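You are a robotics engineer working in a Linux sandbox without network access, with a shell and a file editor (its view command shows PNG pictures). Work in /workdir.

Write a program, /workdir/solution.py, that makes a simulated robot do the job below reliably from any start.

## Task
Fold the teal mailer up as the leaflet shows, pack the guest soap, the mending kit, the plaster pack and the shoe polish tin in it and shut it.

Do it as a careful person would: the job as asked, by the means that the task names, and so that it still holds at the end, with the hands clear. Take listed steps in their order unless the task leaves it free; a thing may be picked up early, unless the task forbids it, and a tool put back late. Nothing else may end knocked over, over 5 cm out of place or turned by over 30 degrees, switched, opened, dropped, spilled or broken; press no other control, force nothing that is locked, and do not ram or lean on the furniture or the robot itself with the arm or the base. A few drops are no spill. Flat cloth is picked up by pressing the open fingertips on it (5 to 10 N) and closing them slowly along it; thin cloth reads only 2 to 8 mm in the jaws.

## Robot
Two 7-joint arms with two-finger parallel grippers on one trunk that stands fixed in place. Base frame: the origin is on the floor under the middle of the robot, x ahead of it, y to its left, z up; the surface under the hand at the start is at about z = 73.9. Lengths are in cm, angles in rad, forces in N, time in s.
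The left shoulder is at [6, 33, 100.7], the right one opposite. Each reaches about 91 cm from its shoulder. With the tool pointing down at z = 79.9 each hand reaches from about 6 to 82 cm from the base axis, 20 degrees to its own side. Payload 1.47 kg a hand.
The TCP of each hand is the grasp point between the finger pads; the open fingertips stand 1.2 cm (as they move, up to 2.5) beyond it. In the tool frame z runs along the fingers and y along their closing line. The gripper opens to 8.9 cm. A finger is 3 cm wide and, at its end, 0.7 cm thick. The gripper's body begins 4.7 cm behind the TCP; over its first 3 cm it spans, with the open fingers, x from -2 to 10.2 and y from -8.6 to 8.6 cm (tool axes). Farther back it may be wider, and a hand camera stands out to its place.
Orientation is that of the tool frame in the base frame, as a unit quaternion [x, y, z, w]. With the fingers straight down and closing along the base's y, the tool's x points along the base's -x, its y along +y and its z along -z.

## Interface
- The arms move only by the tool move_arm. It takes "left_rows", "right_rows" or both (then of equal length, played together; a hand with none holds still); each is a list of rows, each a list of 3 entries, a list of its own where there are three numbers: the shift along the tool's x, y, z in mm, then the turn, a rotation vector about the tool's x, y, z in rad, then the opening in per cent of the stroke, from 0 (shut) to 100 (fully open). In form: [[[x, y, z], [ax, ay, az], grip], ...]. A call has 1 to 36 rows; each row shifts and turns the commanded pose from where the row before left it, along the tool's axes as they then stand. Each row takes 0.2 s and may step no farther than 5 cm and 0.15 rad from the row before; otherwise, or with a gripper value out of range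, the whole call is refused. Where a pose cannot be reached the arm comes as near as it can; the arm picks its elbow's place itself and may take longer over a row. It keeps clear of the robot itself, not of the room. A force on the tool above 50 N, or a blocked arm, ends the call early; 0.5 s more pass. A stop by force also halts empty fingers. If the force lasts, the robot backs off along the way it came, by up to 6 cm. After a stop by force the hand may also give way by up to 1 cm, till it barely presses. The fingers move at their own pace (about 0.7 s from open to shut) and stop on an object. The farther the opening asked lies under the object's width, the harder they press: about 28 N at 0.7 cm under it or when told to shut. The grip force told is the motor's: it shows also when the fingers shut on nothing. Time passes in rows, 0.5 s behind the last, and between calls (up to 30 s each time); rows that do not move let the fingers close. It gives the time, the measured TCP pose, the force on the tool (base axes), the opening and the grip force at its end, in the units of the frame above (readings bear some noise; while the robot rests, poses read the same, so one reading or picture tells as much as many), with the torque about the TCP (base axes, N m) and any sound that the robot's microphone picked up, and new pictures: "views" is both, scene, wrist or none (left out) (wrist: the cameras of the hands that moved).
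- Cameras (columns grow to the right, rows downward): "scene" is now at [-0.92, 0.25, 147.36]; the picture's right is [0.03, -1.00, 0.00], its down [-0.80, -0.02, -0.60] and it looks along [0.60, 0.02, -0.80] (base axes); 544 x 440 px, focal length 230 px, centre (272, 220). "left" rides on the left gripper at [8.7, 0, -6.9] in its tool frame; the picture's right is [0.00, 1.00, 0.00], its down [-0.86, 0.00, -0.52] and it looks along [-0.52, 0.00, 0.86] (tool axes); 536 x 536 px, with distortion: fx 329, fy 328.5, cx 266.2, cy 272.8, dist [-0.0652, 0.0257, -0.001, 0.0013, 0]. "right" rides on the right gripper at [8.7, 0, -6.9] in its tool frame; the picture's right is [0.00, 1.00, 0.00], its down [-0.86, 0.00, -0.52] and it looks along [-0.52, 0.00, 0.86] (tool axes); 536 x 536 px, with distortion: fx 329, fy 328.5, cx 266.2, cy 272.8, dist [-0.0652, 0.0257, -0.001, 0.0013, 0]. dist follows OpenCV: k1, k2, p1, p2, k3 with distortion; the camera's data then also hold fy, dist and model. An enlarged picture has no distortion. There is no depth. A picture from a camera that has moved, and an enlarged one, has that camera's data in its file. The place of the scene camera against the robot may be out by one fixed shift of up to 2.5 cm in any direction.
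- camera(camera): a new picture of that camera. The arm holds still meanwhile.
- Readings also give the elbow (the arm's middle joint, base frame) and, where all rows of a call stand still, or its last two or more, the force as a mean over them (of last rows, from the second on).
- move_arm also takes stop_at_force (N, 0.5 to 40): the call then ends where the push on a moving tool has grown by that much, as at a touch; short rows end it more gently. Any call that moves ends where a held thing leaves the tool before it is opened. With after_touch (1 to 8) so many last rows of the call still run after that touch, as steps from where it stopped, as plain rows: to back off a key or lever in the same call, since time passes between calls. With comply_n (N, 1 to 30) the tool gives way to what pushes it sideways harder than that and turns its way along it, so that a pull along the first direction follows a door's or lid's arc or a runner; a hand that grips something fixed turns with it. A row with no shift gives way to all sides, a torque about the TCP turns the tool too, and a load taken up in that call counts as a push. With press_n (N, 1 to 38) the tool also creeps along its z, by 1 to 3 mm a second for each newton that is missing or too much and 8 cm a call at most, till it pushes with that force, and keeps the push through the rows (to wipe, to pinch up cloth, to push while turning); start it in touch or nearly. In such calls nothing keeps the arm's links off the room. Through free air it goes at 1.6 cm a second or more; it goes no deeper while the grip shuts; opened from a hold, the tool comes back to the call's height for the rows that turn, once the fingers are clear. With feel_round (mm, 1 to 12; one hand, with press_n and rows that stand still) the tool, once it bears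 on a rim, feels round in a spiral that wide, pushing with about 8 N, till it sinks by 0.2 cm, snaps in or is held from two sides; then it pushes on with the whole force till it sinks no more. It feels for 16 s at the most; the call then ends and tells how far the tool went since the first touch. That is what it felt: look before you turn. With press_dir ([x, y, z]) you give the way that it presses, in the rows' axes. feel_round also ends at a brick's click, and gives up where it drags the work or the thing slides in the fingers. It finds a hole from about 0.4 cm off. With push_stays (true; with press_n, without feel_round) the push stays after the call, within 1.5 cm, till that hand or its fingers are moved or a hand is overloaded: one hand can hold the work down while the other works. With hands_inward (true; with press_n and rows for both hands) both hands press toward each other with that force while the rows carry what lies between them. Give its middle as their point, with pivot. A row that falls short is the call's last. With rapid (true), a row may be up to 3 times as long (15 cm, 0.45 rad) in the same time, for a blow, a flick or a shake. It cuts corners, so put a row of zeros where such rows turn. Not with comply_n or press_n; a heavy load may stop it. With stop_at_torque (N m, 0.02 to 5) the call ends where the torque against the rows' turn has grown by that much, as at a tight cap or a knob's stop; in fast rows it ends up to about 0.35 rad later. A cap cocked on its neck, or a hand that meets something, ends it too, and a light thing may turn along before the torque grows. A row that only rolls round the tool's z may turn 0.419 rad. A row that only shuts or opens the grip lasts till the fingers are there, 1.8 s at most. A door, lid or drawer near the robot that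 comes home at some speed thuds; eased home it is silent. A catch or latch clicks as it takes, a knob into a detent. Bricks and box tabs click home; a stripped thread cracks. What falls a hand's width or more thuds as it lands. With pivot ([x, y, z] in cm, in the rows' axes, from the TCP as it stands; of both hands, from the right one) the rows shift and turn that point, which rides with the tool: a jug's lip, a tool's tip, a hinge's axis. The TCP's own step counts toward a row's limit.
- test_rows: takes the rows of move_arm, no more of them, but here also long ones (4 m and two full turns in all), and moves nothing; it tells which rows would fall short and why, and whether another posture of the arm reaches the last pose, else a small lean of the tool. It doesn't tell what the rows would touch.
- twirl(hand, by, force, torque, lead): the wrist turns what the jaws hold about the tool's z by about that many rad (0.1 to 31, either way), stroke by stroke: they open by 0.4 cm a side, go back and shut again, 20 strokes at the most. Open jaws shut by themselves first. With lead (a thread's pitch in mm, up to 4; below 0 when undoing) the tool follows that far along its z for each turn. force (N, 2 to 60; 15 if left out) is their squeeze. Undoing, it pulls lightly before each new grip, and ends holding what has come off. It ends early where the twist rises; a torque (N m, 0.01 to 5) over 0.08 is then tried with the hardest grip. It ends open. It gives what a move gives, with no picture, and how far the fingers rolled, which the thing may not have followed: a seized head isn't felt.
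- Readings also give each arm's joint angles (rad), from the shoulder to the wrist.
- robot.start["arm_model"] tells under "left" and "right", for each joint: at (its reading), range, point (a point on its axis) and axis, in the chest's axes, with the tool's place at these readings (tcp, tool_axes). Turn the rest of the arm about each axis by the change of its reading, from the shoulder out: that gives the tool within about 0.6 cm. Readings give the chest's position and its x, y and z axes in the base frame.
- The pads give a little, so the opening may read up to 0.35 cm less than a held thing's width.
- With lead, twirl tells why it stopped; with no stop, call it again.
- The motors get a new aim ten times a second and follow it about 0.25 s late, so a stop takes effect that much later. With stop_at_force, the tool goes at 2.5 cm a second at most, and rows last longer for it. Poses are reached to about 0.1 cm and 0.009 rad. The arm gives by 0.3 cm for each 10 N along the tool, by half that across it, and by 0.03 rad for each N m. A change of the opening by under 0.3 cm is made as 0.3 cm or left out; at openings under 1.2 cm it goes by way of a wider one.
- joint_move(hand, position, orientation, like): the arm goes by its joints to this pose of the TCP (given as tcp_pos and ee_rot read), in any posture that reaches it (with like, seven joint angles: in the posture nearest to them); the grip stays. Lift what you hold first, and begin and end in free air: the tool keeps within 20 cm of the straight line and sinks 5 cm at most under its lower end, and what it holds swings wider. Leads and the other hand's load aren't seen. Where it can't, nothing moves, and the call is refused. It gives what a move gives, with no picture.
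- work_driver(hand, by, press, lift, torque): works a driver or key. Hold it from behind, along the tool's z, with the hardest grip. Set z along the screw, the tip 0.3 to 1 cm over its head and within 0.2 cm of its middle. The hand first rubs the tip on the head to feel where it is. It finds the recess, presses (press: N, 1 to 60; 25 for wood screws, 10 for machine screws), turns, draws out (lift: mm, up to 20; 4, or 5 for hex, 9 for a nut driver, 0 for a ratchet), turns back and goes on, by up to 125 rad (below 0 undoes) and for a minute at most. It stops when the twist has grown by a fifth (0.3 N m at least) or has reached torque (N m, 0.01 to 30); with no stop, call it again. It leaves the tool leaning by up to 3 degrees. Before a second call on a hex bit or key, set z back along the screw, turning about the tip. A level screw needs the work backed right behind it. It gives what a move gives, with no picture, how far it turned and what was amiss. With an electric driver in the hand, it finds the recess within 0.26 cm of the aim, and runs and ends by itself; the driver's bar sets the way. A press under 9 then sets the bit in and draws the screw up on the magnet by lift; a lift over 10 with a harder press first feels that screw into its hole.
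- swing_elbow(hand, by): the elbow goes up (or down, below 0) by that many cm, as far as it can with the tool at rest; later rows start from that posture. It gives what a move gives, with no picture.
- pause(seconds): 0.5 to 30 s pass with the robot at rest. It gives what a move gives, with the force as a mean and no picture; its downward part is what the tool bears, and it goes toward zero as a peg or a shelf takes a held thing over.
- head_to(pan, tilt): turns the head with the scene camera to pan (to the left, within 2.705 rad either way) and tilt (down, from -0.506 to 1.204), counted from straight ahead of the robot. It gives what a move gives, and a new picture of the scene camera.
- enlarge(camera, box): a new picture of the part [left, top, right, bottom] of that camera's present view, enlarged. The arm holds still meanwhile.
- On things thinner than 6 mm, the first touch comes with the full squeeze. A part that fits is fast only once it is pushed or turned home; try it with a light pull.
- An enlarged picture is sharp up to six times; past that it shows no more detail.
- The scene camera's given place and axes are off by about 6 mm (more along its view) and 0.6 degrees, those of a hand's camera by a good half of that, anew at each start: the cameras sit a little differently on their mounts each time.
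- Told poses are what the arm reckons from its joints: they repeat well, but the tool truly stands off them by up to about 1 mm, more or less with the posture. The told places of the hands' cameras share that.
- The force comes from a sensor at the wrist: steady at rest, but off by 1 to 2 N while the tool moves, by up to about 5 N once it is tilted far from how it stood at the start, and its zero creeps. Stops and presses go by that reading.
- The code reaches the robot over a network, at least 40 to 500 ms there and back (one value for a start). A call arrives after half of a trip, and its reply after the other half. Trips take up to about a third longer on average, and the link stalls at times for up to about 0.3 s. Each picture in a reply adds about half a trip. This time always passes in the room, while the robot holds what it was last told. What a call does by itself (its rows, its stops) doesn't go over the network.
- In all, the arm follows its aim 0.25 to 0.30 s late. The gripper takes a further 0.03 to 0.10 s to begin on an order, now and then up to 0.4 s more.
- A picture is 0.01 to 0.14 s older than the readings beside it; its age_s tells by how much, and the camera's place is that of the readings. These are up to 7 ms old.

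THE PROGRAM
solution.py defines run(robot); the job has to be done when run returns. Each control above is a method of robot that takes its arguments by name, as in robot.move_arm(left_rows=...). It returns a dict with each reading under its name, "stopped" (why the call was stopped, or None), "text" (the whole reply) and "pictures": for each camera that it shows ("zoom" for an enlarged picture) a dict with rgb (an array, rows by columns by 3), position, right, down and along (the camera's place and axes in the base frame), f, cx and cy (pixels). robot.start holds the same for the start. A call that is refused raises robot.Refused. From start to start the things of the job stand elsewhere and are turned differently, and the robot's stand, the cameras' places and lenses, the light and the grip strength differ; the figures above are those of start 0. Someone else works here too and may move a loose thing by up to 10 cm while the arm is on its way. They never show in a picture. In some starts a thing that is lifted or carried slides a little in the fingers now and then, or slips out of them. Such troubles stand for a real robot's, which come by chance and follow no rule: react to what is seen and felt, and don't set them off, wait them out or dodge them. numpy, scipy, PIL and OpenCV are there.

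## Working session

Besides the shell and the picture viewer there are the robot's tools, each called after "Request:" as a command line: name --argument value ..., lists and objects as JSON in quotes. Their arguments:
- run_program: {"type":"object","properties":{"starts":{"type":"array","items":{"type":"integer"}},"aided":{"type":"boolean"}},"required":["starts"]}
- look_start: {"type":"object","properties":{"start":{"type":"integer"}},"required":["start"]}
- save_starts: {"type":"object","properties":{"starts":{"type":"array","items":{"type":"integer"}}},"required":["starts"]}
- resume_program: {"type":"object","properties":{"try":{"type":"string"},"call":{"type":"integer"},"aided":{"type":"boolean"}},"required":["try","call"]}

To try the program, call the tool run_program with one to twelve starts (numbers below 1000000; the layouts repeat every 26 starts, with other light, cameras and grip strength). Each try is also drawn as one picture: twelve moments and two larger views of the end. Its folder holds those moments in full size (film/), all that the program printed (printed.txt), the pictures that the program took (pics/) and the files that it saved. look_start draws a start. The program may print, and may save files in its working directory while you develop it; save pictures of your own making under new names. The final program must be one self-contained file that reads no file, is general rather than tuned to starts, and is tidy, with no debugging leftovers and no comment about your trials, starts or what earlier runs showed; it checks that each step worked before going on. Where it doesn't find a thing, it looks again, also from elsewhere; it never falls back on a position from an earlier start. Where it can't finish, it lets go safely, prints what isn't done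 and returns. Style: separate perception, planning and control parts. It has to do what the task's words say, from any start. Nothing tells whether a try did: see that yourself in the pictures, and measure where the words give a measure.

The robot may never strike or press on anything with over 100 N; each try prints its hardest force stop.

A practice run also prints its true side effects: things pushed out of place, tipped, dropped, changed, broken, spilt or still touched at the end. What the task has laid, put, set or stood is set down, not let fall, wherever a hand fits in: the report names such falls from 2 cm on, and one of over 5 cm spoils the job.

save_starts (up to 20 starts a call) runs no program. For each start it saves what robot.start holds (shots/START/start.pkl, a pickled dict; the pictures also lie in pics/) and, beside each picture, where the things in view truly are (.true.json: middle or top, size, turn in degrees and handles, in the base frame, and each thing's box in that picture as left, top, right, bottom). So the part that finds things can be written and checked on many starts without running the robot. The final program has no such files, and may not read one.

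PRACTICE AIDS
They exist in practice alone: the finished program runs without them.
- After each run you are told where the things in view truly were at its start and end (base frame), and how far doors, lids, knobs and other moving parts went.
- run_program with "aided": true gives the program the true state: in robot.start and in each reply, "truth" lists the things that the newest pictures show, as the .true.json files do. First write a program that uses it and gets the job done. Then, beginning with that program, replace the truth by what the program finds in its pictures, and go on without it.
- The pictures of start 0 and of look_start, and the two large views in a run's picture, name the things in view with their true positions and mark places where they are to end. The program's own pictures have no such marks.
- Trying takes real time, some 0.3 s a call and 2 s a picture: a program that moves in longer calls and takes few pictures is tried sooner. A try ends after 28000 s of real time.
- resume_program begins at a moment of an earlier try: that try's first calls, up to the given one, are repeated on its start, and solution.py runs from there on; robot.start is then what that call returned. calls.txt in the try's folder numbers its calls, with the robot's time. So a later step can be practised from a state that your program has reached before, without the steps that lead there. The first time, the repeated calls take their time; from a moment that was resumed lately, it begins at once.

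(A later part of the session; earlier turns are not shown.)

```bash
cd /workdir && cat src/30_planning.py src/40_control.py
```

```text
# ======================================================================================================
# Planning: where the mailer, the goods and the hands are to go
# ======================================================================================================

FULL_STRETCH = 62.5


def rest_pose(hand, bench=None):
    """Out of the way and out of the scene camera's sight of the work."""
    bearing = 14 * hand + (0.6 * bench.yaw if bench else 0)
    return Pose(SHOULDER[hand] + turn(UP, bearing) @ vec(46, 0, -5), attitude(0, 0, bearing - 50 * hand))


def easy_posture(hand, pose):
    """Rough joint angles (rad) for an upright tool, with the elbow a little out and no joint near its stop."""
    bearing = bearing_of(pose.tip - SHOULDER[hand])
    roll = lean_and_heading(pose, hand)[2] - bearing
    return [np.radians(-hand * bearing) - 1.3, 0.35, 1.5, 1.95, -0.35, 1.2, np.radians(hand * roll) + 0.3]


def overlook(point, hand, roll):
    """The hand high over a point, or as near as it gets, and rolled so far from the line of its arm."""
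    out = (point - SHOULDER[hand]) * (1, 1, 0)
    rot = attitude(0, 0, bearing_of(out) + roll)
    short = np.linalg.norm(out) - np.clip(np.linalg.norm(out), 32, 60)
    return Pose(point - unit(out) * short + rot[:, 0] * 4 + UP * 27, rot)


def work_bench(edge):
    """Where the mailer is folded: square in front of the robot if the table allows it."""
    ahead = np.clip(14 - edge.local(np.zeros(3))[0] / np.cos(np.radians(edge.yaw)), 49, 52)
    sites = [((reach - ahead) ** 2 + (0.3 * bearing) ** 2,
              Site(turn(UP, bearing) @ vec(reach, 0, edge.origin[2]), 1.4 * bearing))
             for reach in range(46, 61) for bearing in range(-40, 41)]
    on_table = [entry for entry in sites if min(edge.local(entry[1].point(-5.4, v, 0))[0] for v in (-9.6, 9.6)) > 1.5]
    return min(on_table or sites, key=lambda entry: entry[0])[1]


def brink(edge, bench):
    """Where the flat blank lies with its front wall over the table's edge, so that a finger gets under it."""
    return Site(edge.point(7.0, edge.local(bench.origin)[1], 0), edge.yaw)


# ---- Sliding the flat blank: a shut fingertip stands in each of two opposite notches of its outline ----

def _notch_pairs():
    for side in (LEFT, RIGHT):
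        by_front_ear = (-5.55, -14.05 * side), (-1, 0), (0, -side)
        for opposite in (((5.55, 14.05 * side), (1, 0), (0, side)), ((21.25, 8.4 * side), (0.95, 0.32 * side), (0, side))):
            yield {LEFT: by_front_ear, RIGHT: opposite}
            yield {LEFT: opposite, RIGHT: by_front_ear}


def in_notch(site, notch, hand, play=0.15):
    corner, normals = site.point(*notch[0], 0), np.array([site.direction(*normal, 0) for normal in notch[1:]])
    out = (corner - SHOULDER[hand])[:2]
    rot = attitude(*-unit(out) * np.clip((np.linalg.norm(out) - 61) * 1.6, 0, 11), bearing_of(out) + 90 * hand)
    fingertip = SHUT_TIP[:4] @ rot.T
    off = np.linalg.solve(normals[:, :2], play - np.min(fingertip @ normals.T, axis=0))
    return Pose(corner + vec(*off, -0.08 - fingertip[:, 2].min()), rot)


def _slide(site, goal, edge, notches):
    """The places through which the fingertips in these notches can take the blank toward the goal."""
    swing, start, end = wrap(goal.yaw - site.yaw), site.point(4, 0, 0), goal.point(4, 0, 0)
    overhang = min(-10, edge.local(np.vstack(Mailer(site, {}).faces()))[:, 0].min())
    course = []
    for part in np.linspace(0, 1, int(max(abs(swing) / 4, apart(start, end) / 1.5)) + 2):
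        yaw = site.yaw + swing * part
        place = Site(Site(start + (end - start) * part, yaw).point(-4, 0, 0), yaw)
        tips = [in_notch(place, notches[hand], hand).tip for hand in HAND]
        inward = max(0, -0.8 - edge.local(tips)[:, 0].min(),
                     overhang - edge.local(np.vstack(Mailer(place, {}).faces()))[:, 0].min())
        place = Site(place.origin + edge.direction(inward, 0, 0), yaw)
        in_reach = all(25 < stretch(in_notch(place, notches[hand], hand), hand) < FULL_STRETCH + 1 for hand in HAND)
        if not in_reach or abs(bearing_of(tips[0] - tips[1]) - 90) > 62 or (inward > 0.01 and not course):
            break
        course.append(place)
    return course


def next_slide(site, goal, edge):
    """The pair of notches that takes the blank farthest, with its course."""
    slides = [(notches, _slide(site, goal, edge, notches)) for notches in _notch_pairs()]
    return max(slides, key=lambda slide: (len(slide[1]), -sum(notch[0][0] for notch in slide[0].values())))


def lies_at(site, goal):
    u, v, _ = goal.local(site.origin)
    return abs(u) < 1.0 and abs(v) < 3.5 and abs(wrap(site.yaw - goal.yaw)) < 5


def ground_needed(site, edge, bench):
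    """Outlines of what the blank and the fingers pass over, from here to the edge and on to the bench."""
    goal, places = brink(edge, bench), [site]
    for _ in range(4):
        if not lies_at(places[-1], goal):
            places += next_slide(places[-1], goal, edge)[1]
    by_notches = _both_halves([(-9, 17.5), (9, 17.5), (9, 12), (25, 12)])
    by_flaps = _both_halves([(-12, 15), (-5, 28), (4, 28), (16, 16)])
    outlines = [face for place in places + [goal] for face in Mailer(place, {}).faces()]
    outlines += [[place.point(u, v, 0) for u, v in by_notches] for place in places[1:]]
    return outlines + [[bench.point(u, v, 0) for u, v in by_flaps]]


# ---- The goods ----

def distances_to(outlines, plan):
    return depth_in(~plan.cover(outlines)) * plan.cell


def in_the_way(place, outlines):
    distances = distances_to(outlines, Plan(place.origin, 8, 0.5))
    return distances[16, 16] < 6.0


def spare_place(room, edge, outlines, others, hand, near):
    """The nearest roomy spot within easy reach of the hand that is clear of these outlines and other goods."""
    points = room.plan.points()
    reach = apart(points, SHOULDER[hand])
    slack = np.min([room.clearance - 6.5, edge.local(points)[..., 0] - 6, distances_to(outlines, room.plan) - 8,
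                    reach - 31, 61 - reach, *(apart(points, other.origin) - 11.5 for other in others)], axis=0)
    cost = apart(points, near) + 30 * np.maximum(-slack, 0)
    best = np.unravel_index(cost.argmin(), cost.shape)
    return points[best] if slack[best] > -2.5 else None


@dataclass(frozen=True)
class Grip:
    """Open jaws astride a good, the hand they belong to and the width that they will close on."""
    hand: int
    pose: Pose
    span: float


def _grip(site, hand, span, lean):
    """The jaws close along the site's v and lean toward its u, where the camera is."""
    rise = max(0.8, 0.35 + 1.5 * abs(np.sin(np.radians(lean))))
    return Grip(hand, site.pose((-0.015 * lean, 0, rise), (lean, 0, 0), min(span + 2.4, 8.8)), span)


def _fits(grip, others):
    roll = grip.hand * (lean_and_heading(grip.pose, grip.hand)[2] - bearing_of(grip.pose.tip - SHOULDER[grip.hand]))
    fingers = grip.pose.tip + np.array([(x, side * (grip.pose.width / 2 + y), 0) for side in (1, -1)
                                        for x in (-1.5, 0, 1.5) for y in (0, 1.3)]) @ grip.pose.rot.T
    clear = all(cv2.pointPolygonTest(np.float32(good.outline(0.4)), tuple(point[:2]), False) < 0
                for good, place in others.items() for point in place.local(fingers))
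    return clear and -160 < roll < 140 and 22 < stretch(grip.pose, grip.hand) < FULL_STRETCH


def _ways_round(good, place, crosswise):
    """Frames under the good along whose v the jaws may close, with the width there."""
    if good.round:
        return [(Site(place.origin, yaw), good.length) for yaw in range(0, 360, 15)]
    return [(Site(place.origin, place.yaw + yaw), good.length if yaw % 180 else good.breadth)
            for yaw in ((90, 270, 0, 180) if crosswise else (90, 270))]


def nearer_hand(point):
    return min(HAND, key=lambda hand: apart(point, SHOULDER[hand]))


def moving_grip(good, place, others):
    """The most upright grip that reaches the good, or None."""
    hand = nearer_hand(place.origin)
    out = bearing_of(place.origin - SHOULDER[hand])
    ways = sorted(_ways_round(good, place, True), key=lambda way: abs(wrap(way[0].yaw - out)))
    grips = (_grip(site, hand, span, -lean) for lean in range(0, 56, 5) for site, span in ways)
    return next((grip for grip in grips if _fits(grip, others)), None)


# For each row of goods in the mailer: its u, and how far the hand leans away from the lid to reach it.
ROWS = {"back": (2.6, 20), "front": (-1.9, 6)}


def packing_grip(good, place, others, slot):
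    """A grip on the good's ends from which it can be set down in the slot, or None."""
    hand = nearer_hand(place.origin)
    grips = [_grip(site, hand, span, ROWS[slot[1]][1]) for site, span in _ways_round(good, place, False)]
    return min((grip for grip in grips if _fits(grip, others)), default=None,
               key=lambda grip: hand * lean_and_heading(grip.pose, hand)[2])


def free_slot(place, taken):
    hand = nearer_hand(place.origin)
    return next(slot for slot in product((hand, -hand), ROWS) if slot not in taken)


def slot_site(site, good, slot):
    """The goods lie two by two, lengthwise across the mailer, with room for a finger between them."""
    side, row = slot
    return Site(site.point(ROWS[row][0], side * (7.1 - good.length / 2), CARD), site.yaw + 180)


def slot_pose(site, good, slot, hand):
    """The good stands on its inner bottom edge, tipped a little, so that the hand clears the side wall."""
    side, row = slot
    level = _grip(slot_site(site, good, slot), hand, good.length, ROWS[row][1]).pose
    return level.turned(site.point(0, side * (7.1 - good.length), CARD), site.direction(side, 0, 0), 11)

# ======================================================================================================
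# Control: moving the hands, taking pictures and the steps of the job
# ======================================================================================================

STROKE = 8.88
FAST, STEADY, SLOW = 4.0, 1.2, 0.5


class Setback(Exception):
    """A step did not go as planned."""


class Arms:
    """Plays lists of poses on one hand or both and keeps track of what was commanded."""

    def __init__(self, robot):
        self.robot = robot
        self.reply = robot.start
        self.pose = {hand: self.measured(hand) for hand in HAND}
        self.heard = ""

    def measured(self, hand):
        name = HAND[hand]
        rot = Rotation.from_quat(self.reply[name + "_ee_rot"]).as_matrix()
        width = float(np.clip(self.reply[name + "_gripper_width"], 0, STROKE))
        return Pose(vec(*self.reply[name + "_tcp_pos"]) + rot[:, 2] * finger_reach(width), rot, width)

    def force(self, hand):
        return vec(*self.reply[HAND[hand] + "_force"])

    def grips(self, hand, span):
        return self.reply[HAND[hand] + "_grip_force"] > 5 and abs(self.measured(hand).width - span) < 0.6

    def go(self, hand, *poses, pace=FAST, **options):
        return self.together({hand: poses}, pace=pace, **options)

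    def together(self, paths, pace=FAST, carrying=False, **options):
        """Goes through the poses at up to `pace` cm a row. True if a touch that was asked for ended it."""
        steps = self._steps(paths, pace)
        while steps:
            rows, wanted = {hand: [] for hand in steps[0]}, dict(self.pose)
            for step in steps[:36]:
                for hand, pose in step.items():
                    rows[hand].append(self._row(self.pose[hand], pose))
                    self.pose[hand] = pose
            self.reply = self.robot.move_arm(**{HAND[hand] + "_rows": rows[hand] for hand in rows}, **options)
            text = self.reply["text"]
            self.heard += text
            if not self.reply["stopped"] and "out of reach" not in text:
                steps = steps[36:]
                continue
            for hand in HAND:
                self._take_measured(hand)
            if "as much as was asked" in text:
                return True
            row = re.search(r"in row (\d+)", text)
            if "left the tool" not in text or carrying:
                raise Setback("an arm stopped short: " + str(self.reply["stopped"] or "out of reach"))
            # Card that gives way between the jaws reads as a lost grip: go on from where the call ended.
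            steps = [{**wanted, **step} for step in steps[min(int(row[1]) if row else 36, len(steps)) - 1:]]
            steps[:1] = self._steps({hand: [pose] for hand, pose in steps[0].items()}, pace)
        return False

    def cramped(self, hand):
        """Whether the shoulder has wound itself up or the elbow has swung in or far out."""
        swing, lift = self.reply[HAND[hand] + "_joint angles"][:2]
        outward = unit(np.cross(UP, self.pose[hand].tip - SHOULDER[hand])) * hand
        return abs(swing) > 2.3 or lift < 0 or not 3 < (self.reply[HAND[hand] + "_elbow"] - SHOULDER[hand]) @ outward < 19

    def go_by_joints(self, hand, pose):
        self.reply = self.robot.joint_move(hand=HAND[hand], position=pose.tcp.tolist(), like=easy_posture(hand, pose),
                                           orientation=Rotation.from_matrix(pose.rot).as_quat().tolist())
        self._take_measured(hand)

    def press(self, hand, newtons):
        """Bears straight down with this force until the hand is moved again."""
        pose = self.pose[hand]
        rows = {HAND[hand] + "_rows": [self._row(pose, pose)] * 8}
        self.reply = self.robot.move_arm(**rows, press_n=newtons, press_dir=(-pose.rot[2]).tolist(), push_stays=True)
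        self._take_measured(hand)

    def ease_off(self, hand):
        """Ends a press, which has left the commanded pose below the true one."""
        self.go(hand, self.pose[hand].shifted(UP * 4.5), pace=STEADY)
        self._take_measured(hand)

    def _take_measured(self, hand):
        now, width = self.measured(hand), self.pose[hand].width
        self.pose[hand] = Pose(now.tcp + now.rot[:, 2] * finger_reach(width), now.rot, width)

    def _steps(self, paths, pace):
        steps, last = [], dict(self.pose)
        for index in range(max(map(len, paths.values()))):
            goal = {hand: path[min(index, len(path) - 1)] for hand, path in paths.items()}
            aims = {hand: (lean_and_heading(last[hand], hand), lean_and_heading(goal[hand], hand)) for hand in goal}
            count = 1
            for hand, (start, end) in aims.items():
                swing = np.hypot(*(end - start)[:2]) + abs(end[2] - start[2])
                way = np.linalg.norm(goal[hand].tip - last[hand].tip)
                count = max(count, int(np.ceil(max(way / pace, swing / 8.2) - 1e-6)))
            for part in np.arange(1, count + 1) / count:
                steps.append({hand: Pose(last[hand].tip + part * (goal[hand].tip - last[hand].tip),
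                                         attitude(*(start + part * (end - start))),
                                         last[hand].width + part * (goal[hand].width - last[hand].width))
                              for hand, (start, end) in aims.items()})
            last.update(goal)
        return steps

    @staticmethod
    def _row(start, end):
        shift = start.rot.T @ (end.tcp - start.tcp) * 10
        twist = Rotation.from_matrix(start.rot.T @ end.rot).as_rotvec()
        return [shift.tolist(), twist.tolist(), float(np.clip(end.width / STROKE * 100, 0, 100))]



class Eyes:
    """Takes pictures, corrected by what is known of how each camera sits and what tone it gives the wood."""

    def __init__(self, robot, arms):
        self.robot = robot
        self.arms = arms
        self.errors = {camera: np.zeros(6) for camera in CAMERA_PLAY}
        self.wood = {}
        self.whole_scene = None

    def scene(self):
        self.whole_scene = self._view("scene", self.robot.camera(camera="scene")["pictures"]["scene"])
        return self.whole_scene

    def wrist(self, hand):
        return self._view(HAND[hand], self.robot.camera(camera=HAND[hand])["pictures"][HAND[hand]])

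    def close_up(self, point, half):
        """The scene enlarged, so that it shows `half` cm above and below the point."""
        size = vec(*self.whole_scene.rgb.shape[1::-1])
        reach = size * min(0.5, half * self.whole_scene.scale(point) / size[1])
        middle = np.clip(self.whole_scene.project(point), reach, size - reach)
        box = np.round(np.r_[middle - reach, middle + reach]).astype(int).tolist()
        return self._view("scene", self.robot.enlarge(camera="scene", box=box)["pictures"]["zoom"])

    def turn_head(self, pan, tilt):
        self.robot.head_to(pan=np.radians(pan), tilt=np.radians(tilt))

    def _view(self, camera, picture):
        return View.of(camera, picture, {hand: self.arms.measured(hand) for hand in HAND}).corrected(self.errors[camera])
```

```bash
cd /workdir && cat dev/devlib.py dev/build.py dev/tr.sh dev/off.py dev/ed.py dev/tp.py dev/kin.py dev/mont.py
```

```text
# ---------------- dev only ----------------
import time as _time, os as _os, pickle as _pickle
np.set_printoptions(precision=1, suppress=True, linewidth=200)
OFFLINE = False
_NAMES = {'front wall': 'front', 'back wall': 'back', 'lid': 'lid', 'tuck flap': 'tuck'}
_SHORT = {'front': 'F', 'back': 'B', 'lid': 'LID', 'tuck': 'TUCK', 'floor': 'FL'}
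for _s, _n in ((LEFT, 'left'), (RIGHT, 'right')):
    for _a, _b, _c in (('inner wall', 'inner', 'IN'), ('wall top', 'top', 'TOP'), ('outer wall', 'outer', 'OUT'), ('front ear', 'front ear', 'FE'), ('back ear', 'back ear', 'BE'), ('lid wing', 'wing', 'W')):
        _NAMES[_n + ' ' + _a] = (_b, _s); _SHORT[_b, _s] = _n[0] + _c
def truth_folds(r):
    return {_NAMES[t['name'][12:]]: t['now'] for t in r.get('truth') or [] if 'now' in t and t['name'][12:] in _NAMES}
def fold_str(f):
    return ' '.join(sorted(f"{_SHORT[k]}={v:.0f}" for k, v in f.items() if abs(v) >= 1.5))
def truth_thing(r, name):
    return next((t for t in r.get('truth') or [] if t['name'] == name), None)
def truth_line(r):
    m = truth_thing(r, 'teal mailer')
    return (f"M{m['centre']}y{m['yaw'] + 90:.0f}t{m['tilt']} ".replace(', ', ',') if m else '') + fold_str(truth_folds(r))
def truth_site(r, z=None):
    m = truth_thing(r, 'teal mailer')
    return Site(vec(m['centre'][0], m['centre'][1], m['foot_top_z'][0] if z is None else z), wrap(m['yaw'] + 90))
def extra_text(r):
    return [l[:110] for l in r['text'].split('\n') if not l.startswith(('time_s', 'left_', 'right_', 'chest', 'head', 'stops so far', 'left joints', 'right joints'))]
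import sys as _sys, base64 as _b64, zlib as _zlib, traceback as _tb, dataclasses as _dc
def plain(x):
    if _dc.is_dataclass(x): return ('@', type(x).__name__, [plain(getattr(x, f.name)) for f in _dc.fields(x)])
    if isinstance(x, dict): return ('@', 'dict', [(plain(k), plain(v)) for k, v in x.items()])
    return x
def unplain(x):
    if isinstance(x, tuple) and len(x) == 3 and isinstance(x[0], str) and x[0] == '@':
        return {unplain(k): unplain(v) for k, v in x[2]} if x[1] == 'dict' else globals()[x[1]](*map(unplain, x[2]))
    return x
class Spy:
    """counts calls, writes trace.txt and the data of each picture"""
    def __init__(s, robot): s.r = robot; s.start = robot.start; s.Refused = robot.Refused; s.n = 0; s.out = open('trace.txt', 'w'); s.pics = []; s.job = None; s.step = 0; s.last = robot.start; s.known = {}
    def __getattr__(s, name):
        def call(**k):
            where = [f'{f.name}:{f.lineno}' for f in _tb.extract_stack() if hasattr(Job, f.name)]
            r = getattr(s.r, name)(**k); s.n += 1; s.last = r; s.known.update(truth_folds(r))
            line = f"{s.n} s{s.step} {name[:4]} {where[-1] if where else ''} t{r.get('time_s', 0):.0f} "
            if 'left_force' in r and name not in ('camera', 'enlarge'):
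                line += ' '.join(f"{n[0]}F{','.join(f'{x:.0f}' for x in r[n + '_force'])}w{r[n + '_gripper_width']:.2f}" for n in ('left', 'right')).replace('-0,', '0,').replace('-0w', '0w') + ' '
            line += truth_line(r) + ' ' + ' '.join(extra_text(r) if name not in ('camera', 'enlarge') else [])
            if 'left_force' in r: line += ' ## ' + ' '.join(str(np.round(r[n + '_joint angles'], 1).tolist()) + str(r[n + '_tcp_pos']) + f"g{r[n + '_grip_force']:.0f}" for n in ('left', 'right')).replace(', ', ',')
            line += ' ## ' + ' '.join(f"{g.name[:2]}{t['centre']}y{t['yaw']:.0f}t{t['tilt']}".replace(', ', ',') for g in GOODS for t in [truth_thing(r, g.name)] if t)
            s.out.write(line + '\n'); s.out.flush()
            for cam, p in (r.get('pictures') or {}).items():
                j = s.job
                s.pics.append(dict(call=s.n, step=s.step, where=where, camera='scene' if cam == 'zoom' else cam, hands=plain({h: j.arms.measured(h) for h in HAND}), errors=dict(j.eyes.errors), wood=dict(j.eyes.wood), mailer=plain(j.mailer), truth=r.get('truth'), known=dict(s.known)))
            return r
        return call
def job_state(job):
    return plain({'job': {k: v for k, v in vars(job).items() if k not in ('arms', 'eyes')}, 'eyes': {'errors': job.eyes.errors, 'wood': job.eyes.wood}})
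RESUME = None; LAST = 99; AFTER = None
def run(robot):
    spy = Spy(robot); job = spy.job = Job(spy); first = 0; states = {}
    if RESUME:
        first, spy.n, st = _pickle.loads(_zlib.decompress(_b64.b64decode(RESUME))); st = unplain(st)
        vars(job).update(st['job']); vars(job.eyes).update(st['eyes']); job.eyes.scene()
    try:
        for i, (name, step) in enumerate(steps_of(job)):
            if i < first: continue
            spy.step = i; states[i] = (i, spy.n, job_state(job))
            if i > LAST: break
            ok = job.attempt(step) if hasattr(job, 'attempt') else step() or True
            m = job.mailer
            if m: spy.out.write(f"== {i} {name}: {m.site.origin[:2]} y{m.site.yaw:.1f} {fold_str({k: v for k, v in m.folds.items() if v != 90 and v != 88})} | {truth_line(spy.last)}\n")
            if AFTER: AFTER(job, i)
            if not ok: print('GAVE UP', i, name); break
        else: print('finished')
    except Setback as e: print('SETBACK', spy.step, e)
    finally: _pickle.dump((states, spy.pics), open('dev.pkl', 'wb')); spy.out.flush()
"""python3 dev/build.py final | dev [last=N] [from=RUNDIR:STEP] [ex=file]"""
import sys,glob,pickle,zlib,base64,py_compile
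o=dict(a.split('=') for a in sys.argv[2:]); s=''.join(open(f).read() for f in sorted(glob.glob('/workdir/src/*.py')))
if sys.argv[1]=='dev':
    s+=open('/workdir/dev/devlib.py').read()
    if 'last' in o: s+=f"LAST = {o['last']}\n"
    if 'from' in o:
        d,k=o['from'].split(':'); st=pickle.load(open(f'/workdir/runs/{d}/dev.pkl','rb'))[0][int(k)]
        s+=f"RESUME = {base64.b64encode(zlib.compress(pickle.dumps(st)))!r}\n"; print('resume',d,'call',st[1])
    if 'ex' in o: s+=open(o['ex']).read()
open('/workdir/solution.py','w').write(s); py_compile.compile('/workdir/solution.py',doraise=True); print(s.count('\n'),'lines')
#!/bin/bash
# dev/tr.sh RUN 'step regex' [field 1=forces+folds 2=joints 3=goods]
f=$(ls -d /workdir/runs/$1*/ | head -1)trace.txt
if [ -z "$2" ]; then grep '^==' $f | cut -c4-190; else grep -E "^[0-9]+ s($2) " $f | awk -F' ## ' -v k=${3:-1} '{ if (k==1) print substr($1,1,190); else { split($1,a," "); print a[1],a[4],$k } }'; fi
"""offline IK/clearance of the real Job: python3 dev/off.py EDGE_X EDGE_YAW [first last] ; env START=n uses that start's things"""
import sys, glob, inspect, json, os
exec(open('/workdir/dev/tp.py').read())
for f in sorted(glob.glob('/workdir/src/[4-6]*.py')) + ['/workdir/dev/kin.py']: exec(compile(open(f).read(), f, 'exec'))
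ARGS = [float(a) for a in sys.argv[1:]]
_rec = {}
def _wrap(name):
    old = getattr(Site, name)
    def new(self, panel, spot, folds, *a, **k):
        p = old(self, panel, spot, folds, *a, **k); _rec[id(p)] = (p, dict(folds), panel, self, name); return p
    setattr(Site, name, new)
_wrap('against'); _wrap('pinching')
_sr, _lp, _lq, _op = side_roll, lid_push, lid_press, Pose.opened
def side_roll(m, h, roll, *a): p = _sr(m, h, roll, *a); _rec[id(p)] = (p, {**m.folds, **side_folds(h, 90, roll)}, ('inner', h), m.site, 'pinching'); return p
def lid_push(s, h, l, t, *a): p = _lp(s, h, l, t, *a); _rec[id(p)] = (p, {**JOB.mailer.folds, 'lid': l, 'tuck': t}, 'tuck', s, 'against'); return p
def lid_press(s, h, l, *a): p = _lq(s, h, l, *a); _rec[id(p)] = (p, {**JOB.mailer.folds, 'lid': min(l, 90), 'tuck': 100}, 'lid', s, 'against'); return p
class OffArms(Arms):
    f = {}; touch = {h: None for h in HAND}; known = None
    def press(s, *a): pass
    def grips(s, *a): return True
    heard = property(lambda s: 'click, click', lambda s, v: None)
    def measured(s, h):
        p = super().measured(h); return _op(p, max(p.width, .3)) if inspect.stack(0)[1].function == '_pinch' else p
    def together(s, paths, pace=FAST, **o):
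        worst = {}; fr = [f for f in inspect.stack(0) if '50_job' in f.filename]
        if JOB.mailer is not s.known: s.known = JOB.mailer; s.f, s._site = dict(s.known.folds), s.known.site
        for i in range(max(map(len, paths.values()))):
            goal = {h: [p[min(i, len(p) - 1)]] for h, p in paths.items()}; f0, s0 = dict(s.f), s._site; was = dict(s.touch)
            for h, (p,) in goal.items():
                if id(p) in _rec and (len(paths) == 1 or h == next(iter(paths))): _, s.f, pan, st, kind = _rec[id(p)]; s._site = st.on(LEFT)
                s.touch[h] = _rec[id(p)][2:5:2] if id(p) in _rec else None
            steps = s._steps(goal, 1.5)
            for k, step in enumerate(steps):
                a = (k + 1) / len(steps); f = {n: f0.get(n, 0) * (1 - a) + s.f.get(n, 0) * a for n in {*f0, *s.f}}
                st = Site(s0.origin * (1 - a) + s._site.origin * a, s0.yaw * (1 - a) + s._site.yaw * a)
                for h in HAND:
                    p = step.get(h, s.pose[h]); ts = [t for t in (s.touch[h], was[h]) if t]
                    if apart(p.tip, st.origin) > 36 or fr[0].function == '_slide_blank': continue
                    for d, part, n in card_clear(st, p, f):
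                        if d > 0.4: break
                        if part in ('tip', 'finger') and (d > 0.1 or n not in ('floor', 'table') and not (os.environ.get('TIPS') and h in paths and pace == FAST)): continue
                        if part == 'link' and (h not in paths or d > .2): continue
                        if n == 'table' and JOB.edge.local(p.tip)[0] < 0: continue
                        if any(n == t[0] and (part == 'tip' or t[1] == 'pinching' and part in ('finger', 'link')) for t in ts): continue
                        key = HAND[h][0] + '.' + part + '/' + nm(n)
                        if d < worst.get(key, (9,))[0]: worst[key] = (d, i)
            Arms.together(s, goal, pace=max(pace, 2))
        if fr[0].function == '_slide_blank': JOB.mailer = Mailer(fr[0].frame.f_locals['course'][-1], {})
        rep = s.robot.report(); w = ' '.join(f"{k}:{d:.1f}@{i}" for k, (d, i) in sorted(worst.items(), key=lambda x: (x[0].split('/')[0][2:] in ('tip', 'finger'), x[1]))[:4])
        if rep or w: print(' ', fr[0].function[:12], fr[0].lineno, rep, w)
        return 'stop_at_force' in o and fr[0].function != '_grasp'
class OffEyes:
    wood = None
    def __getattr__(s, n): return lambda *a, **k: None
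def find_good(view, wood, good, *a, **k): return JOB.places.get(good)
JOB = Job(Fake()); JOB.arms = OffArms(JOB.arms.robot); JOB.eyes = OffEyes()
for n in dir(Job):
    if n == 'look' or n.startswith('_check') or n.startswith('_measure'): setattr(JOB, n, lambda *a, **k: None)
JOB.edge = Site(vec(ARGS[0], 0, 74), ARGS[1]); JOB.bench = work_bench(JOB.edge); JOB.mailer = Mailer(brink(JOB.edge, JOB.bench), {})
T = things(int(os.environ.get('START', 0))); JOB.places = {g: Site(vec(*T[g.name]['centre'][:2], 74), T[g.name]['yaw']) for g in GOODS}
if 'START' in os.environ: JOB.mailer = Mailer(Site(vec(*T['teal mailer']['centre'][:2], 74), wrap(T['teal mailer']['yaw'] + 90)), {})
_p = Plan(JOB.mailer.site.point(4, 0, 0), 80, .5); _l = JOB.edge.local(_p.points()) - (0, JOB.edge.local(_p.middle)[1], 0)
JOB.room = Room(_p, np.minimum(62 - abs(_l[..., 1]), 46 - _l[..., 0])); print('bench', JOB.bench.origin, JOB.bench.yaw)
first, last = (int(ARGS[2]), int(ARGS[3])) if len(ARGS) > 2 else (1, 99)
JOB.rest(); _tg = OffArms.together
for i, (name, step) in enumerate(steps_of(JOB)):
    if i == 0 or i > last: continue
    if i < first:
        OffArms.together = lambda s, *a, **k: 'stop_at_force' in k and inspect.stack(0)[2].function != '_grasp'
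        if i > 1: step()
        continue
    OffArms.together = _tg; print(i, name, f'{JOB.arms.robot.time:.0f}s'); step()
print(f'{JOB.arms.robot.time:.0f}s')
import glob
def sub(old, new, count=1):
    hits=[f for f in sorted(glob.glob('/workdir/src/*.py')) if old in open(f).read()]
    n=sum(open(f).read().count(old) for f in hits)
    assert n>=1 and (count is None or n==count), (n, old[:70])
    for f in hits: s=open(f).read(); open(f,'w').write(s.replace(old,new))
def redef(name, new):
    """replace a whole def (function or method)"""
    import re
    for f in sorted(glob.glob('/workdir/src/*.py')):
        s=open(f).read(); m=re.search(r'^( *)def '+name+r'\(',s,re.M)
        if not m: continue
        e=re.compile(r'\n+(?= {0,%d}\S)|\n*\Z'%len(m[1])).search(s,m.end())
        open(f,'w').write(s[:m.start()]+new.strip('\n')+s[e.start():] if new else s[:m.start()]+s[e.end():]); return
    raise KeyError(name)
import sys,glob,json,pickle,time
for f in sorted(glob.glob('/workdir/src/[123]*.py')): exec(open(f).read())
np.set_printoptions(precision=2, suppress=True, linewidth=200)
def things(s):
    T={}
    for f in glob.glob(f'/workdir/shots/{s}/pics/*.true.json'):
        for t in json.load(open(f))['things']: T[t['name']]=t
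    return T
def start_view(s,cam='scene'): return View.of(cam,pickle.load(open(f'/workdir/shots/{s}/start.pkl','rb'))['pictures'][cam],{})
def file_view(f,cam=None):
    c=json.load(open(f[:-4]+'.json')); c['rgb']=cv2.imread(f)[...,::-1]; n=f.split('_')[-1][:-4]
    return View.of(cam or ('scene' if n=='zoom' else n),c,{})
STARTS=sorted(int(d.split('/')[-1]) for d in glob.glob('/workdir/shots/*'))
def sheet(tiles,cols,out='/tmp/m.png'):
    tiles=list(tiles); H=max(t.shape[0] for t in tiles); W=max(t.shape[1] for t in tiles)
    tiles=[cv2.copyMakeBorder(np.ascontiguousarray(t),0,H-t.shape[0],0,W-t.shape[1],0) for t in tiles]
    while len(tiles)%cols: tiles.append(tiles[0]*0)
    cv2.imwrite(out,np.vstack([np.hstack(tiles[i:i+cols]) for i in range(0,len(tiles),cols)])[...,::-1])
"""offline IK + clearance. exec after the src parts."""
import pickle, numpy as np
from scipy.spatial import cKDTree
np.set_printoptions(precision=2, suppress=True, linewidth=200)
START0 = pickle.load(open('/workdir/shots/0/start.pkl','rb'))
import os
NULLGAIN=float(os.environ.get('NG',0.3))
def fk(hand, q):
    m = START0['arm_model'][HAND[hand]]; R = np.eye(3); t = vec(0,0,100.68); P=[]; A=[]
    for i in range(7):
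        p = vec(*m['point'][i]); a = unit(m['axis'][i]); P.append(R@p+t); A.append(R@a)
        B = turn(a, np.degrees(q[i]-m['at'][i])); t = t + R@(p-B@p); R = R@B
    return R@vec(*m['tcp'])+t, R@np.array(m['tool_axes']).T, np.array(P), np.array(A)
RANGE = np.array(START0['arm_model']['left']['range'])
def ik(hand, q, tcp, rot, iters=12):
    q = q.copy()
    for it in range(iters):
        p,R,P,A = fk(hand,q)
        e = np.r_[(tcp-p)/30, cv2.Rodrigues(rot@R.T)[0].ravel()]
        if it>1 and np.abs(e).max()<3e-4: break
        J = np.vstack([np.cross(A,p-P).T/30, A.T])
        W = np.ones(7)
        for _ in range(2):
            Jw = J*W; Ji = Jw.T@np.linalg.inv(Jw@Jw.T+4e-4*np.eye(6)); dq = Ji@e
            if it<2:
                g = np.zeros(7); g[:3] = np.cross(A[:3],P[3]-P[:3])@vec(0,0.35*hand,1)/30*NULLGAIN
                lim = np.maximum(0,np.abs(q-RANGE.mean(1))-(np.ptp(RANGE,axis=1)/2-0.4)); g -= np.sign(q-RANGE.mean(1))*lim*0.5
                dq += (np.eye(7)-Ji@Jw)@(g*W)
            hit = (q+dq<RANGE[:,0])|(q+dq>RANGE[:,1])
            if not hit.any(): break
            W[hit]=0
        q = np.clip(q+dq*min(1,0.3/(np.abs(dq).max()+1e-9)),RANGE[:,0],RANGE[:,1]); q[3]=max(q[3],0.42)
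    p,R,P,A = fk(hand,q)
    return q, np.linalg.norm(tcp-p)+30*np.linalg.norm(cv2.Rodrigues(rot@R.T)[0]), P
def boxpts(x,y,z,d=0.6):
    g=[np.linspace(a,b,max(2,int(np.ceil((b-a)/d))+1)) for a,b in (x,y,z)]
    G=np.stack(np.meshgrid(*g,indexing='ij'),-1); m=np.ones(G.shape[:3],bool); m[1:-1,1:-1,1:-1]=False; return G[m]
def tube(a,b,r,d=0.8):
    a=vec(*a);b=vec(*b); L=np.linalg.norm(b-a); w=(b-a)/L; x=unit(np.cross(w,[.3,.5,.81])); y=np.cross(w,x)
    return np.array([a+w*s+r*(np.cos(t)*x+np.sin(t)*y) for s in np.linspace(0,L,int(L/d)+2) for t in np.linspace(0,2*np.pi,int(6.3*r/d)+3)])
_cam = boxpts((-1.3,1.3),(-1.3,1.3),(-2.7,-0.1))@turn((0,1,0),-31.2).T+vec(8.7,0,-6.9)
_body = boxpts((-3.75,3.75),(-5,5),(-15,-4.7),0.8); _body=_body*np.c_[np.where(np.abs(_body[:,1])>3,1-(np.abs(_body[:,1])-3)*0.15,1),np.ones((len(_body),2))]
FIXED = {'body':_body,'conn':boxpts((-6,-3.7),(-1.6,1.6),(-12.5,-8.5)),'cam':np.vstack([_cam,tube((3.7,0,-12.5),(9.2,0,-8.3),0.5)]),'flange':tube((0,0,-15),(0,0,-28),4,1.2)}
_cache={}
def hand_parts(w):
    k=round(w,1)
    if k not in _cache:
        t=finger_reach(k); h=k/2
        fin=np.vstack([boxpts((-1.5,1.5),(h,h+.65),(t-4,t-1.5),.4),boxpts((-.8,.8),(h+.65,h+1.3),(t-4,t-1.5),.4)])
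        tip=np.vstack([boxpts((-1.5,1.5),(h,h+.65),(t-1.5,t),.3),boxpts((-.6,.6),(h+.65,h+1.3),(t-1.5,t-.85),.3)])
        a=np.arcsin((h-.89)/5.5); piv=vec(0,3.5,-8.45); kn=turn((1,0,0),-np.degrees(a)-9.3)@(vec(0,5.1,-3.7)-piv)+piv
        pr=[(h+.2,t-4,1.6),(h+1.7,t-4.6,1.6),(h+3.0,t-5.65,1.2),(kn[1],kn[2],.7),(kn[1]*.5+2.4,kn[2]*.5-4.2,.7)]
        link=np.array([(x*(p[2]+s*(q[2]-p[2])),p[0]+s*(q[0]-p[0]),p[1]+s*(q[1]-p[1])) for p,q in zip(pr,pr[1:]) for s in np.linspace(0,1,6) for x in (-1,-.5,0,.5,1)])
        link=np.vstack([link,[(x,h+.2+s*(1.3-h-.2),t-4.4+s*(-7-t+4.4)) for s in np.linspace(0,1,8) for x in (-1.7,0,1.7)]])
        m=lambda P: np.vstack([P,P*(1,-1,1)])
        _cache[k]={**FIXED,'tip':m(tip),'finger':m(fin),'link':m(link)}
    return _cache[k]
def world_parts(pose): return {k:v@pose.rot.T+pose.tcp for k,v in hand_parts(pose.width).items()}
def poly_dist(P2,poly):
    a=np.array(poly); b=np.roll(a,-1,0); d=b-a; r=P2[:,None]-a; t=np.clip((r*d).sum(-1)/(d*d).sum(-1),0,1)
    dist=np.linalg.norm(r-t[...,None]*d,axis=-1).min(1)
    cond=((a[:,1]>P2[:,None,1])!=(b[:,1]>P2[:,None,1]))&(P2[:,None,0]<a[:,0]+(P2[:,None,1]-a[:,1])*d[:,0]/np.where(d[:,1]==0,1e-9,d[:,1]))
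    return np.where(cond.sum(1)%2==1,0,dist)
def card_clear(site,pose,folds,skip=()):
    out=[]; fr=panel_frames(folds); s=site.on(LEFT)
    for part,P in world_parts(pose).items():
        L=s.local(P); out.append((P[:,2].min()-74,part,'table'))
        for n,(R,t) in fr.items():
            if part=='tip' and n in skip: continue
            Q=(L-t)@R; near=np.abs(Q[:,2]-.15)<3
            if not near.any(): continue
            Q=Q[near]; out.append((np.hypot(poly_dist(Q[:,:2],PANELS[n].outline),Q[:,2]-.15).min()-.15,part,n))
    return sorted(out,key=lambda x:x[0])
def arm_pts(P): return np.vstack([tube(P[3],P[4],4.5,2),tube(P[4],P[6]+unit(P[4]-P[6])*5,4.5,2)])
def hands_clear(a,b,Pa=None,Pb=None):
    A=world_parts(a);B=world_parts(b)
    if Pa is not None: A['arm']=arm_pts(Pa); B['arm']=arm_pts(Pb)
    nb=np.concatenate([[k]*len(v) for k,v in B.items()]); tr=cKDTree(np.vstack(list(B.values()))); best=(99,'','')
    for k,v in A.items():
        d,i=tr.query(v,distance_upper_bound=12); j=d.argmin()
        if d[j]<best[0]: best=(d[j],k,str(nb[i[j]]))
    return best
class Fake:
    """stands in for the robot: integrates rows, runs IK"""
    def __init__(s):
        s.start=dict(START0); s.q={h:np.array(START0['arm_model'][HAND[h]]['at']) for h in HAND}
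        s.t={h:(vec(*START0[HAND[h]+'_tcp_pos']),Rotation.from_quat(START0[HAND[h]+'_ee_rot']).as_matrix(),8.88) for h in HAND}; s.P={h:fk(h,s.q[h])[2] for h in HAND}; s.reset(); s.time=0
    def reset(s): s.stat={h:dict(err=0,stretch=0,lim=9,j=0,jump=0,j6=9) for h in HAND}; s.hh=(99,'','')
    def pose(s,h): p,R,w=s.t[h]; return Pose(p+R[:,2]*finger_reach(w),R,w)
    def move_arm(s,left_rows=None,right_rows=None,**kw):
        rows={h:r for h,r in ((LEFT,left_rows),(RIGHT,right_rows)) if r}
        n=len(next(iter(rows.values()))); s.time+=n*.2+.8
        for i in range(n):
            for h,r in rows.items():
                sh,tw,g=r[i]; assert np.linalg.norm(sh)<=50 and np.linalg.norm(tw)<=.15,(sh,tw)
                p,R,w=s.t[h]; s.t[h]=(p+R@vec(*sh)/10,R@Rotation.from_rotvec(tw).as_matrix(),g*.0888)
                q,err,P=ik(h,s.q[h],*s.t[h][:2]); st=s.stat[h]; st['jump']=max(st['jump'],np.abs(q-s.q[h]).max()); s.q[h]=q; s.P[h]=P
                st['err']=max(st['err'],err); st['j6']=min(st['j6'],q[5]); st['stretch']=max(st['stretch'],np.linalg.norm(P[4]-P[0]))
                mg=np.minimum(q-RANGE[:,0],RANGE[:,1]-q)
                if mg.min()<st['lim']: st['lim']=mg.min(); st['j']=mg.argmin()+1
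            if i%2==0 or i==n-1: s.hh=min(s.hh,hands_clear(s.pose(LEFT),s.pose(RIGHT),s.P[LEFT],s.P[RIGHT]))
        r={'text':'','stopped':None,'time_s':s.time}
        for h in HAND:
            p,R,w=s.t[h]; n=HAND[h]; r.update({n+'_tcp_pos':p,n+'_ee_rot':Rotation.from_matrix(R).as_quat(),n+'_gripper_width':w,n+'_force':[0,0,0],n+'_elbow':s.P[h][3],n+'_joint angles':s.q[h]})
        return r
    def joint_move(s,hand,position,orientation,like):
        h=LEFT if hand=='left' else RIGHT; s.t[h]=(vec(*position),Rotation.from_quat(orientation).as_matrix(),s.t[h][2]); s.q[h]=vec(*like)
        s.q[h]=ik(h,s.q[h],*s.t[h][:2],40)[0]
        return s.move_arm(**{hand+'_rows':[[[0,0,0],[0,0,0],s.t[h][2]/.0888]]})
    def report(s):
        o=' '.join(f"{HAND[h][0]}["+(f"str{st['stretch']:.1f}" if st['stretch']>61 else '')+(f" J{st['j']}:{st['lim']:.2f}" if st['lim']<.15 else '')+(f" SING{st['j6']:.2f}" if st['j6']<.25 else '')+(f" ERR{st['err']:.1f}" if st['err']>.15 else '')+(f" JUMP{st['jump']:.1f}" if st['jump']>.45 else '')+']' for h,st in s.stat.items() if st['stretch'])
        if s.hh[0]<4: o+=f" hh{s.hh[0]:.1f}:{s.hh[1]}/{s.hh[2]}"
        s.reset(); return o.replace('l[]','').replace('r[]','').strip()
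def nm(n): return n if isinstance(n,str) else n[0]+('L' if n[1]>0 else 'R')
def clear_str(site,pose,folds,skip=(),under=1.0):
    return ' '.join(f"{p}/{nm(n)}:{d:.1f}" for d,p,n in [x for x in card_clear(site,pose,folds,skip) if x[0]<under][:5])
#!/usr/bin/env python3
"""mont.py out cols size files..."""
import sys,cv2,numpy as np,os
out,cols,size=sys.argv[1],int(sys.argv[2]),int(sys.argv[3])
ims=[]
for f in sys.argv[4:]:
    im=cv2.imread(f); s=size/max(im.shape[:2]); im=cv2.resize(im,None,fx=s,fy=s,interpolation=cv2.INTER_AREA if s<1 else cv2.INTER_CUBIC)
    cv2.putText(im,os.path.basename(f)[:-4],(3,14),0,0.5,(0,0,255),1,cv2.LINE_AA); ims.append(im)
H=max(i.shape[0] for i in ims); W=max(i.shape[1] for i in ims)
ims=[cv2.copyMakeBorder(i,0,H-i.shape[0],0,W-i.shape[1],0) for i in ims]
while len(ims)%cols: ims.append(ims[0]*0)
cv2.imwrite(out,np.vstack([np.hstack(ims[i:i+cols]) for i in range(0,len(ims),cols)]))
```

```bash
cd /workdir && ls runs | tail -5; dev/tr.sh 033_start2; dev/tr.sh 033_start2 '2|3'; echo; dev/tr.sh 033_start2 '7'; dev/tr.sh 033_start2 '7' 2
```

```text
032_start6
032_start9
033_start1
033_start2
033_start3
0 finding the mailer and the goods: [66.4 -2.9] y-171.6  | M[66.5,-2.9,74.4]y189t0 
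1 laying the blank ready: [53.2 -0.3] y-3.7  | M[53.3,-0.3,74.4]y-3t0 
2 folding the front wall: [53.5 -0.4] y-3.3 F=80 | M[53.6,-0.5,74.4]y-3t0 lFE=-10 rFE=-10
3 folding the back wall: [54.1  0.2] y-0.5 B=63 F=78 LID=-19 | M[54.1,0.1,74.4]y0t0 lFE=-10 rFE=-10
4 folding the right ears: [54.1  0.1] y-0.9 B=49 F=80 LID=-13 | M[54.1,0.1,74.4]y0t0 lFE=-10 rFE=90
5 folding the left ears: [54.   0.1] y-1.1 B=32 F=80 LID=3 | M[53.9,0.0,74.4]y-1t0 lFE=86 rBE=83 rFE=90
6 raising the left wall: [53.7  0. ] y-1.2 B=31 F=80 LID=7 lOUT=41 | M[53.7,0.0,74.4]y-1t0 lFE=86 lOUT=40 rBE=83 rFE=89
65 s2 move fold_front_wall:1268 t146 lF0,0,0w0.00 rF-1,0,0w0.00 M[53.3,-0.3,74.4]y-3t0  
66 s2 move fold_front_wall:1271 t148 lF-10,8,30w0.00 rF-1,0,0w0.00 M[53.4,-0.4,74.4]y-3t0  
67 s2 move fold_front_wall:1272 t153 lF-5,5,28w0.00 rF-5,0,8w0.00 M[53.7,-0.5,74.4]y-3t0 F=140 lFE=-9 rFE=-9 
68 s2 move fold_front_wall:1273 t154 lF-5,4,28w0.00 rF-11,-3,17w0.00 M[53.7,-0.5,74.4]y-3t0 F=147 lFE=-27 rFE=-27 
69 s2 move fold_front_wall:1274 t156 lF-6,5,30w0.00 rF-1,0,0w0.00 M[53.7,-0.6,74.4]y-3t0 F=78 lFE=-10 rFE=-10 
70 s2 move fold_front_wall:1276 t158 lF0,0,0w0.00 rF-1,0,0w0.00 M[53.6,-0.5,74.4]y-3t0 F=78 lFE=-10 rFE=-10 
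71 s2 move fold_front_wall:1277 t160 lF0,-1,0w0.00 rF-1,0,0w0.00 M[53.6,-0.5,74.4]y-3t0 F=78 lFE=-10 rFE=-10 
72 s2 move rest:1165 t163 lF0,0,0w0.00 rF-1,0,0w0.00 M[53.6,-0.5,74.4]y-3t0 lFE=-10 rFE=-10 
73 s2 enla look:1153 t0 M[53.6,-0.5,74.4]y-3t0 lFE=-10 rFE=-10 
74 s3 move _pinch:1173 t170 lF0,0,0w0.29 rF-1,0,0w0.00 M[53.6,-0.3,74.4]y-3t0 F=80 lFE=-10 rFE=-10 
75 s3 move fold_back_wall:1290 t175 lF0,0,0w0.29 rF0,0,0w5.04 M[46.8,0.1,91.2]y0t38 F=68 lFE=-10 rFE=-10 
76 s3 move _pinch:1173 t177 lF0,0,-1w0.33 rF-1,-1,0w0.29 M[46.9,0.1,91.2]y0t38 F=68 lFE=-10 rW=22 
77 s3 move fold_back_wall:1295 t184 lF-3,2,0w0.29 rF0,-3,3w0.33 M[54.0,0.2,74.4]y0t0 F=78 LID=-27 lFE=-10 rFE=-10 rW=-6 
78 s3 move fold_back_wall:1295 t187 lF0,1,-1w0.33 rF0,-1,-1w0.29 M[54.1,0.1,74.4]y0t0 B=72 F=78 LID=-14 lFE=-10 
79 s3 move _unpinch:1178 t188 lF0,0,0w0.29 rF0,-1,-1w5.01 M[54.1,0.1,74.4]y0t0 B=62 F=78 lFE=-10 
80 s3 move _unpinch:1178 t190 lF0,0,0w3.00 rF0,0,-1w5.01 M[54.1,0.1,74.4]y0t0 F=78 lFE=-10 
81 s3 move rest:1165 t194 lF0,0,0w0.00 rF0,0,0w0.00 M[54.1,0.1,74.4]y0t0 lFE=-10 rFE=-10 
82 s3 join rest:1167 t197 lF0,0,0w0.00 rF0,0,0w0.00 M[54.1,0.1,74.4]y0t0 lFE=-10 rFE=-10 
83 s3 enla look:1153 t0 M[54.1,0.1,74.4]y0t0 lFE=-10 rFE=-10 

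121 s7 move _pinch:1173 t304 lF0,0,0w5.80 rF0,0,0w0.00 M[53.7,0.0,74.4]y-1t0 B=48 F=78 LID=-14 lBE=89 lFE=86 lOUT=40 left hand out of reach, approached as far as the arm can: row 10 (row 10:
121 _pinch:1173 [-0.3,1.4,0.8,0.4,0.1,1.8,-0.8][69.44,23.29,89.61]g0 [-1.7,0.6,1.8,2.0,-0.6,1.3,-0.4][50.61,-44.12,98.12]g22
```

```bash
cd /workdir && dev/tr.sh 033_start1; dev/tr.sh 033_start1 '1' | tail -30; ls runs/033_start1/pics | tail -30
```

```text
0 finding the mailer and the goods: [59.8  0.6] y-22.6  | M[59.8,0.6,74.0]y-23t0 
25 s1 move _reach_for:1237 t53 lF0,0,0w0.00 rF0,0,0w7.20 M[59.8,0.6,74.0]y-23t0  
26 s1 came _reach_for:1238 t0 M[59.8,0.6,74.0]y-23t0  
27 s1 move rest:1165 t55 lF0,0,0w0.00 rF0,0,0w0.00 M[59.8,0.6,74.0]y-23t0  
28 s1 enla _views_of_table:1141 t0 M[59.8,0.6,74.0]y-23t0  
29 s1 enla _views_of_table:1141 t0 M[59.8,0.6,74.0]y-23t0  
30 s1 move _reach_for:1237 t57 lF0,0,0w0.00 rF0,0,0w7.20 M[59.8,0.6,74.0]y-23t0  
31 s1 came _reach_for:1238 t0 M[59.8,0.6,74.0]y-23t0  
32 s1 move rest:1165 t59 lF0,0,0w0.00 rF0,0,0w0.00 M[59.8,0.6,74.0]y-23t0  
33 s1 enla _views_of_table:1141 t0 M[59.8,0.6,74.0]y-23t0  
34 s1 enla _views_of_table:1141 t0 M[59.8,0.6,74.0]y-23t0  
35 s1 move _reach_for:1237 t61 lF0,0,0w0.00 rF0,0,0w7.20 M[59.8,0.6,74.0]y-23t0  
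36 s1 came _reach_for:1238 t0 M[59.8,0.6,74.0]y-23t0  
37 s1 move rest:1165 t63 lF0,0,0w0.00 rF0,0,0w0.00 M[59.8,0.6,74.0]y-23t0  
38 s1 enla _views_of_table:1141 t0 M[59.8,0.6,74.0]y-23t0  
39 s1 enla _views_of_table:1141 t0 M[59.8,0.6,74.0]y-23t0  
40 s1 move _reach_for:1237 t66 lF0,0,0w0.00 rF0,0,0w7.24 M[59.8,0.6,74.0]y-23t0  
41 s1 came _reach_for:1238 t0 M[59.8,0.6,74.0]y-23t0  
42 s1 move rest:1165 t68 lF0,0,0w0.00 rF0,-1,0w0.00 M[59.8,0.6,74.0]y-23t0  
43 s1 enla _views_of_table:1141 t0 M[59.8,0.6,74.0]y-23t0  
44 s1 enla _views_of_table:1141 t0 M[59.8,0.6,74.0]y-23t0  
45 s1 move _reach_for:1237 t70 lF0,0,0w0.00 rF0,0,0w7.20 M[59.8,0.6,74.0]y-23t0  
46 s1 came _reach_for:1238 t0 M[59.8,0.6,74.0]y-23t0  
029_zoom.json
029_zoom.png
030_scene.json
030_scene.png
032_right.json
032_right.png
035_zoom.json
035_zoom.png
036_zoom.json
036_zoom.png
038_right.json
038_right.png
040_zoom.json
040_zoom.png
041_zoom.json
041_zoom.png
044_right.json
044_right.png
046_zoom.json
046_zoom.png
047_zoom.json
047_zoom.png
049_right.json
049_right.png
052_zoom.json
052_zoom.png
053_zoom.json
053_zoom.png
055_right.json
055_right.png
```

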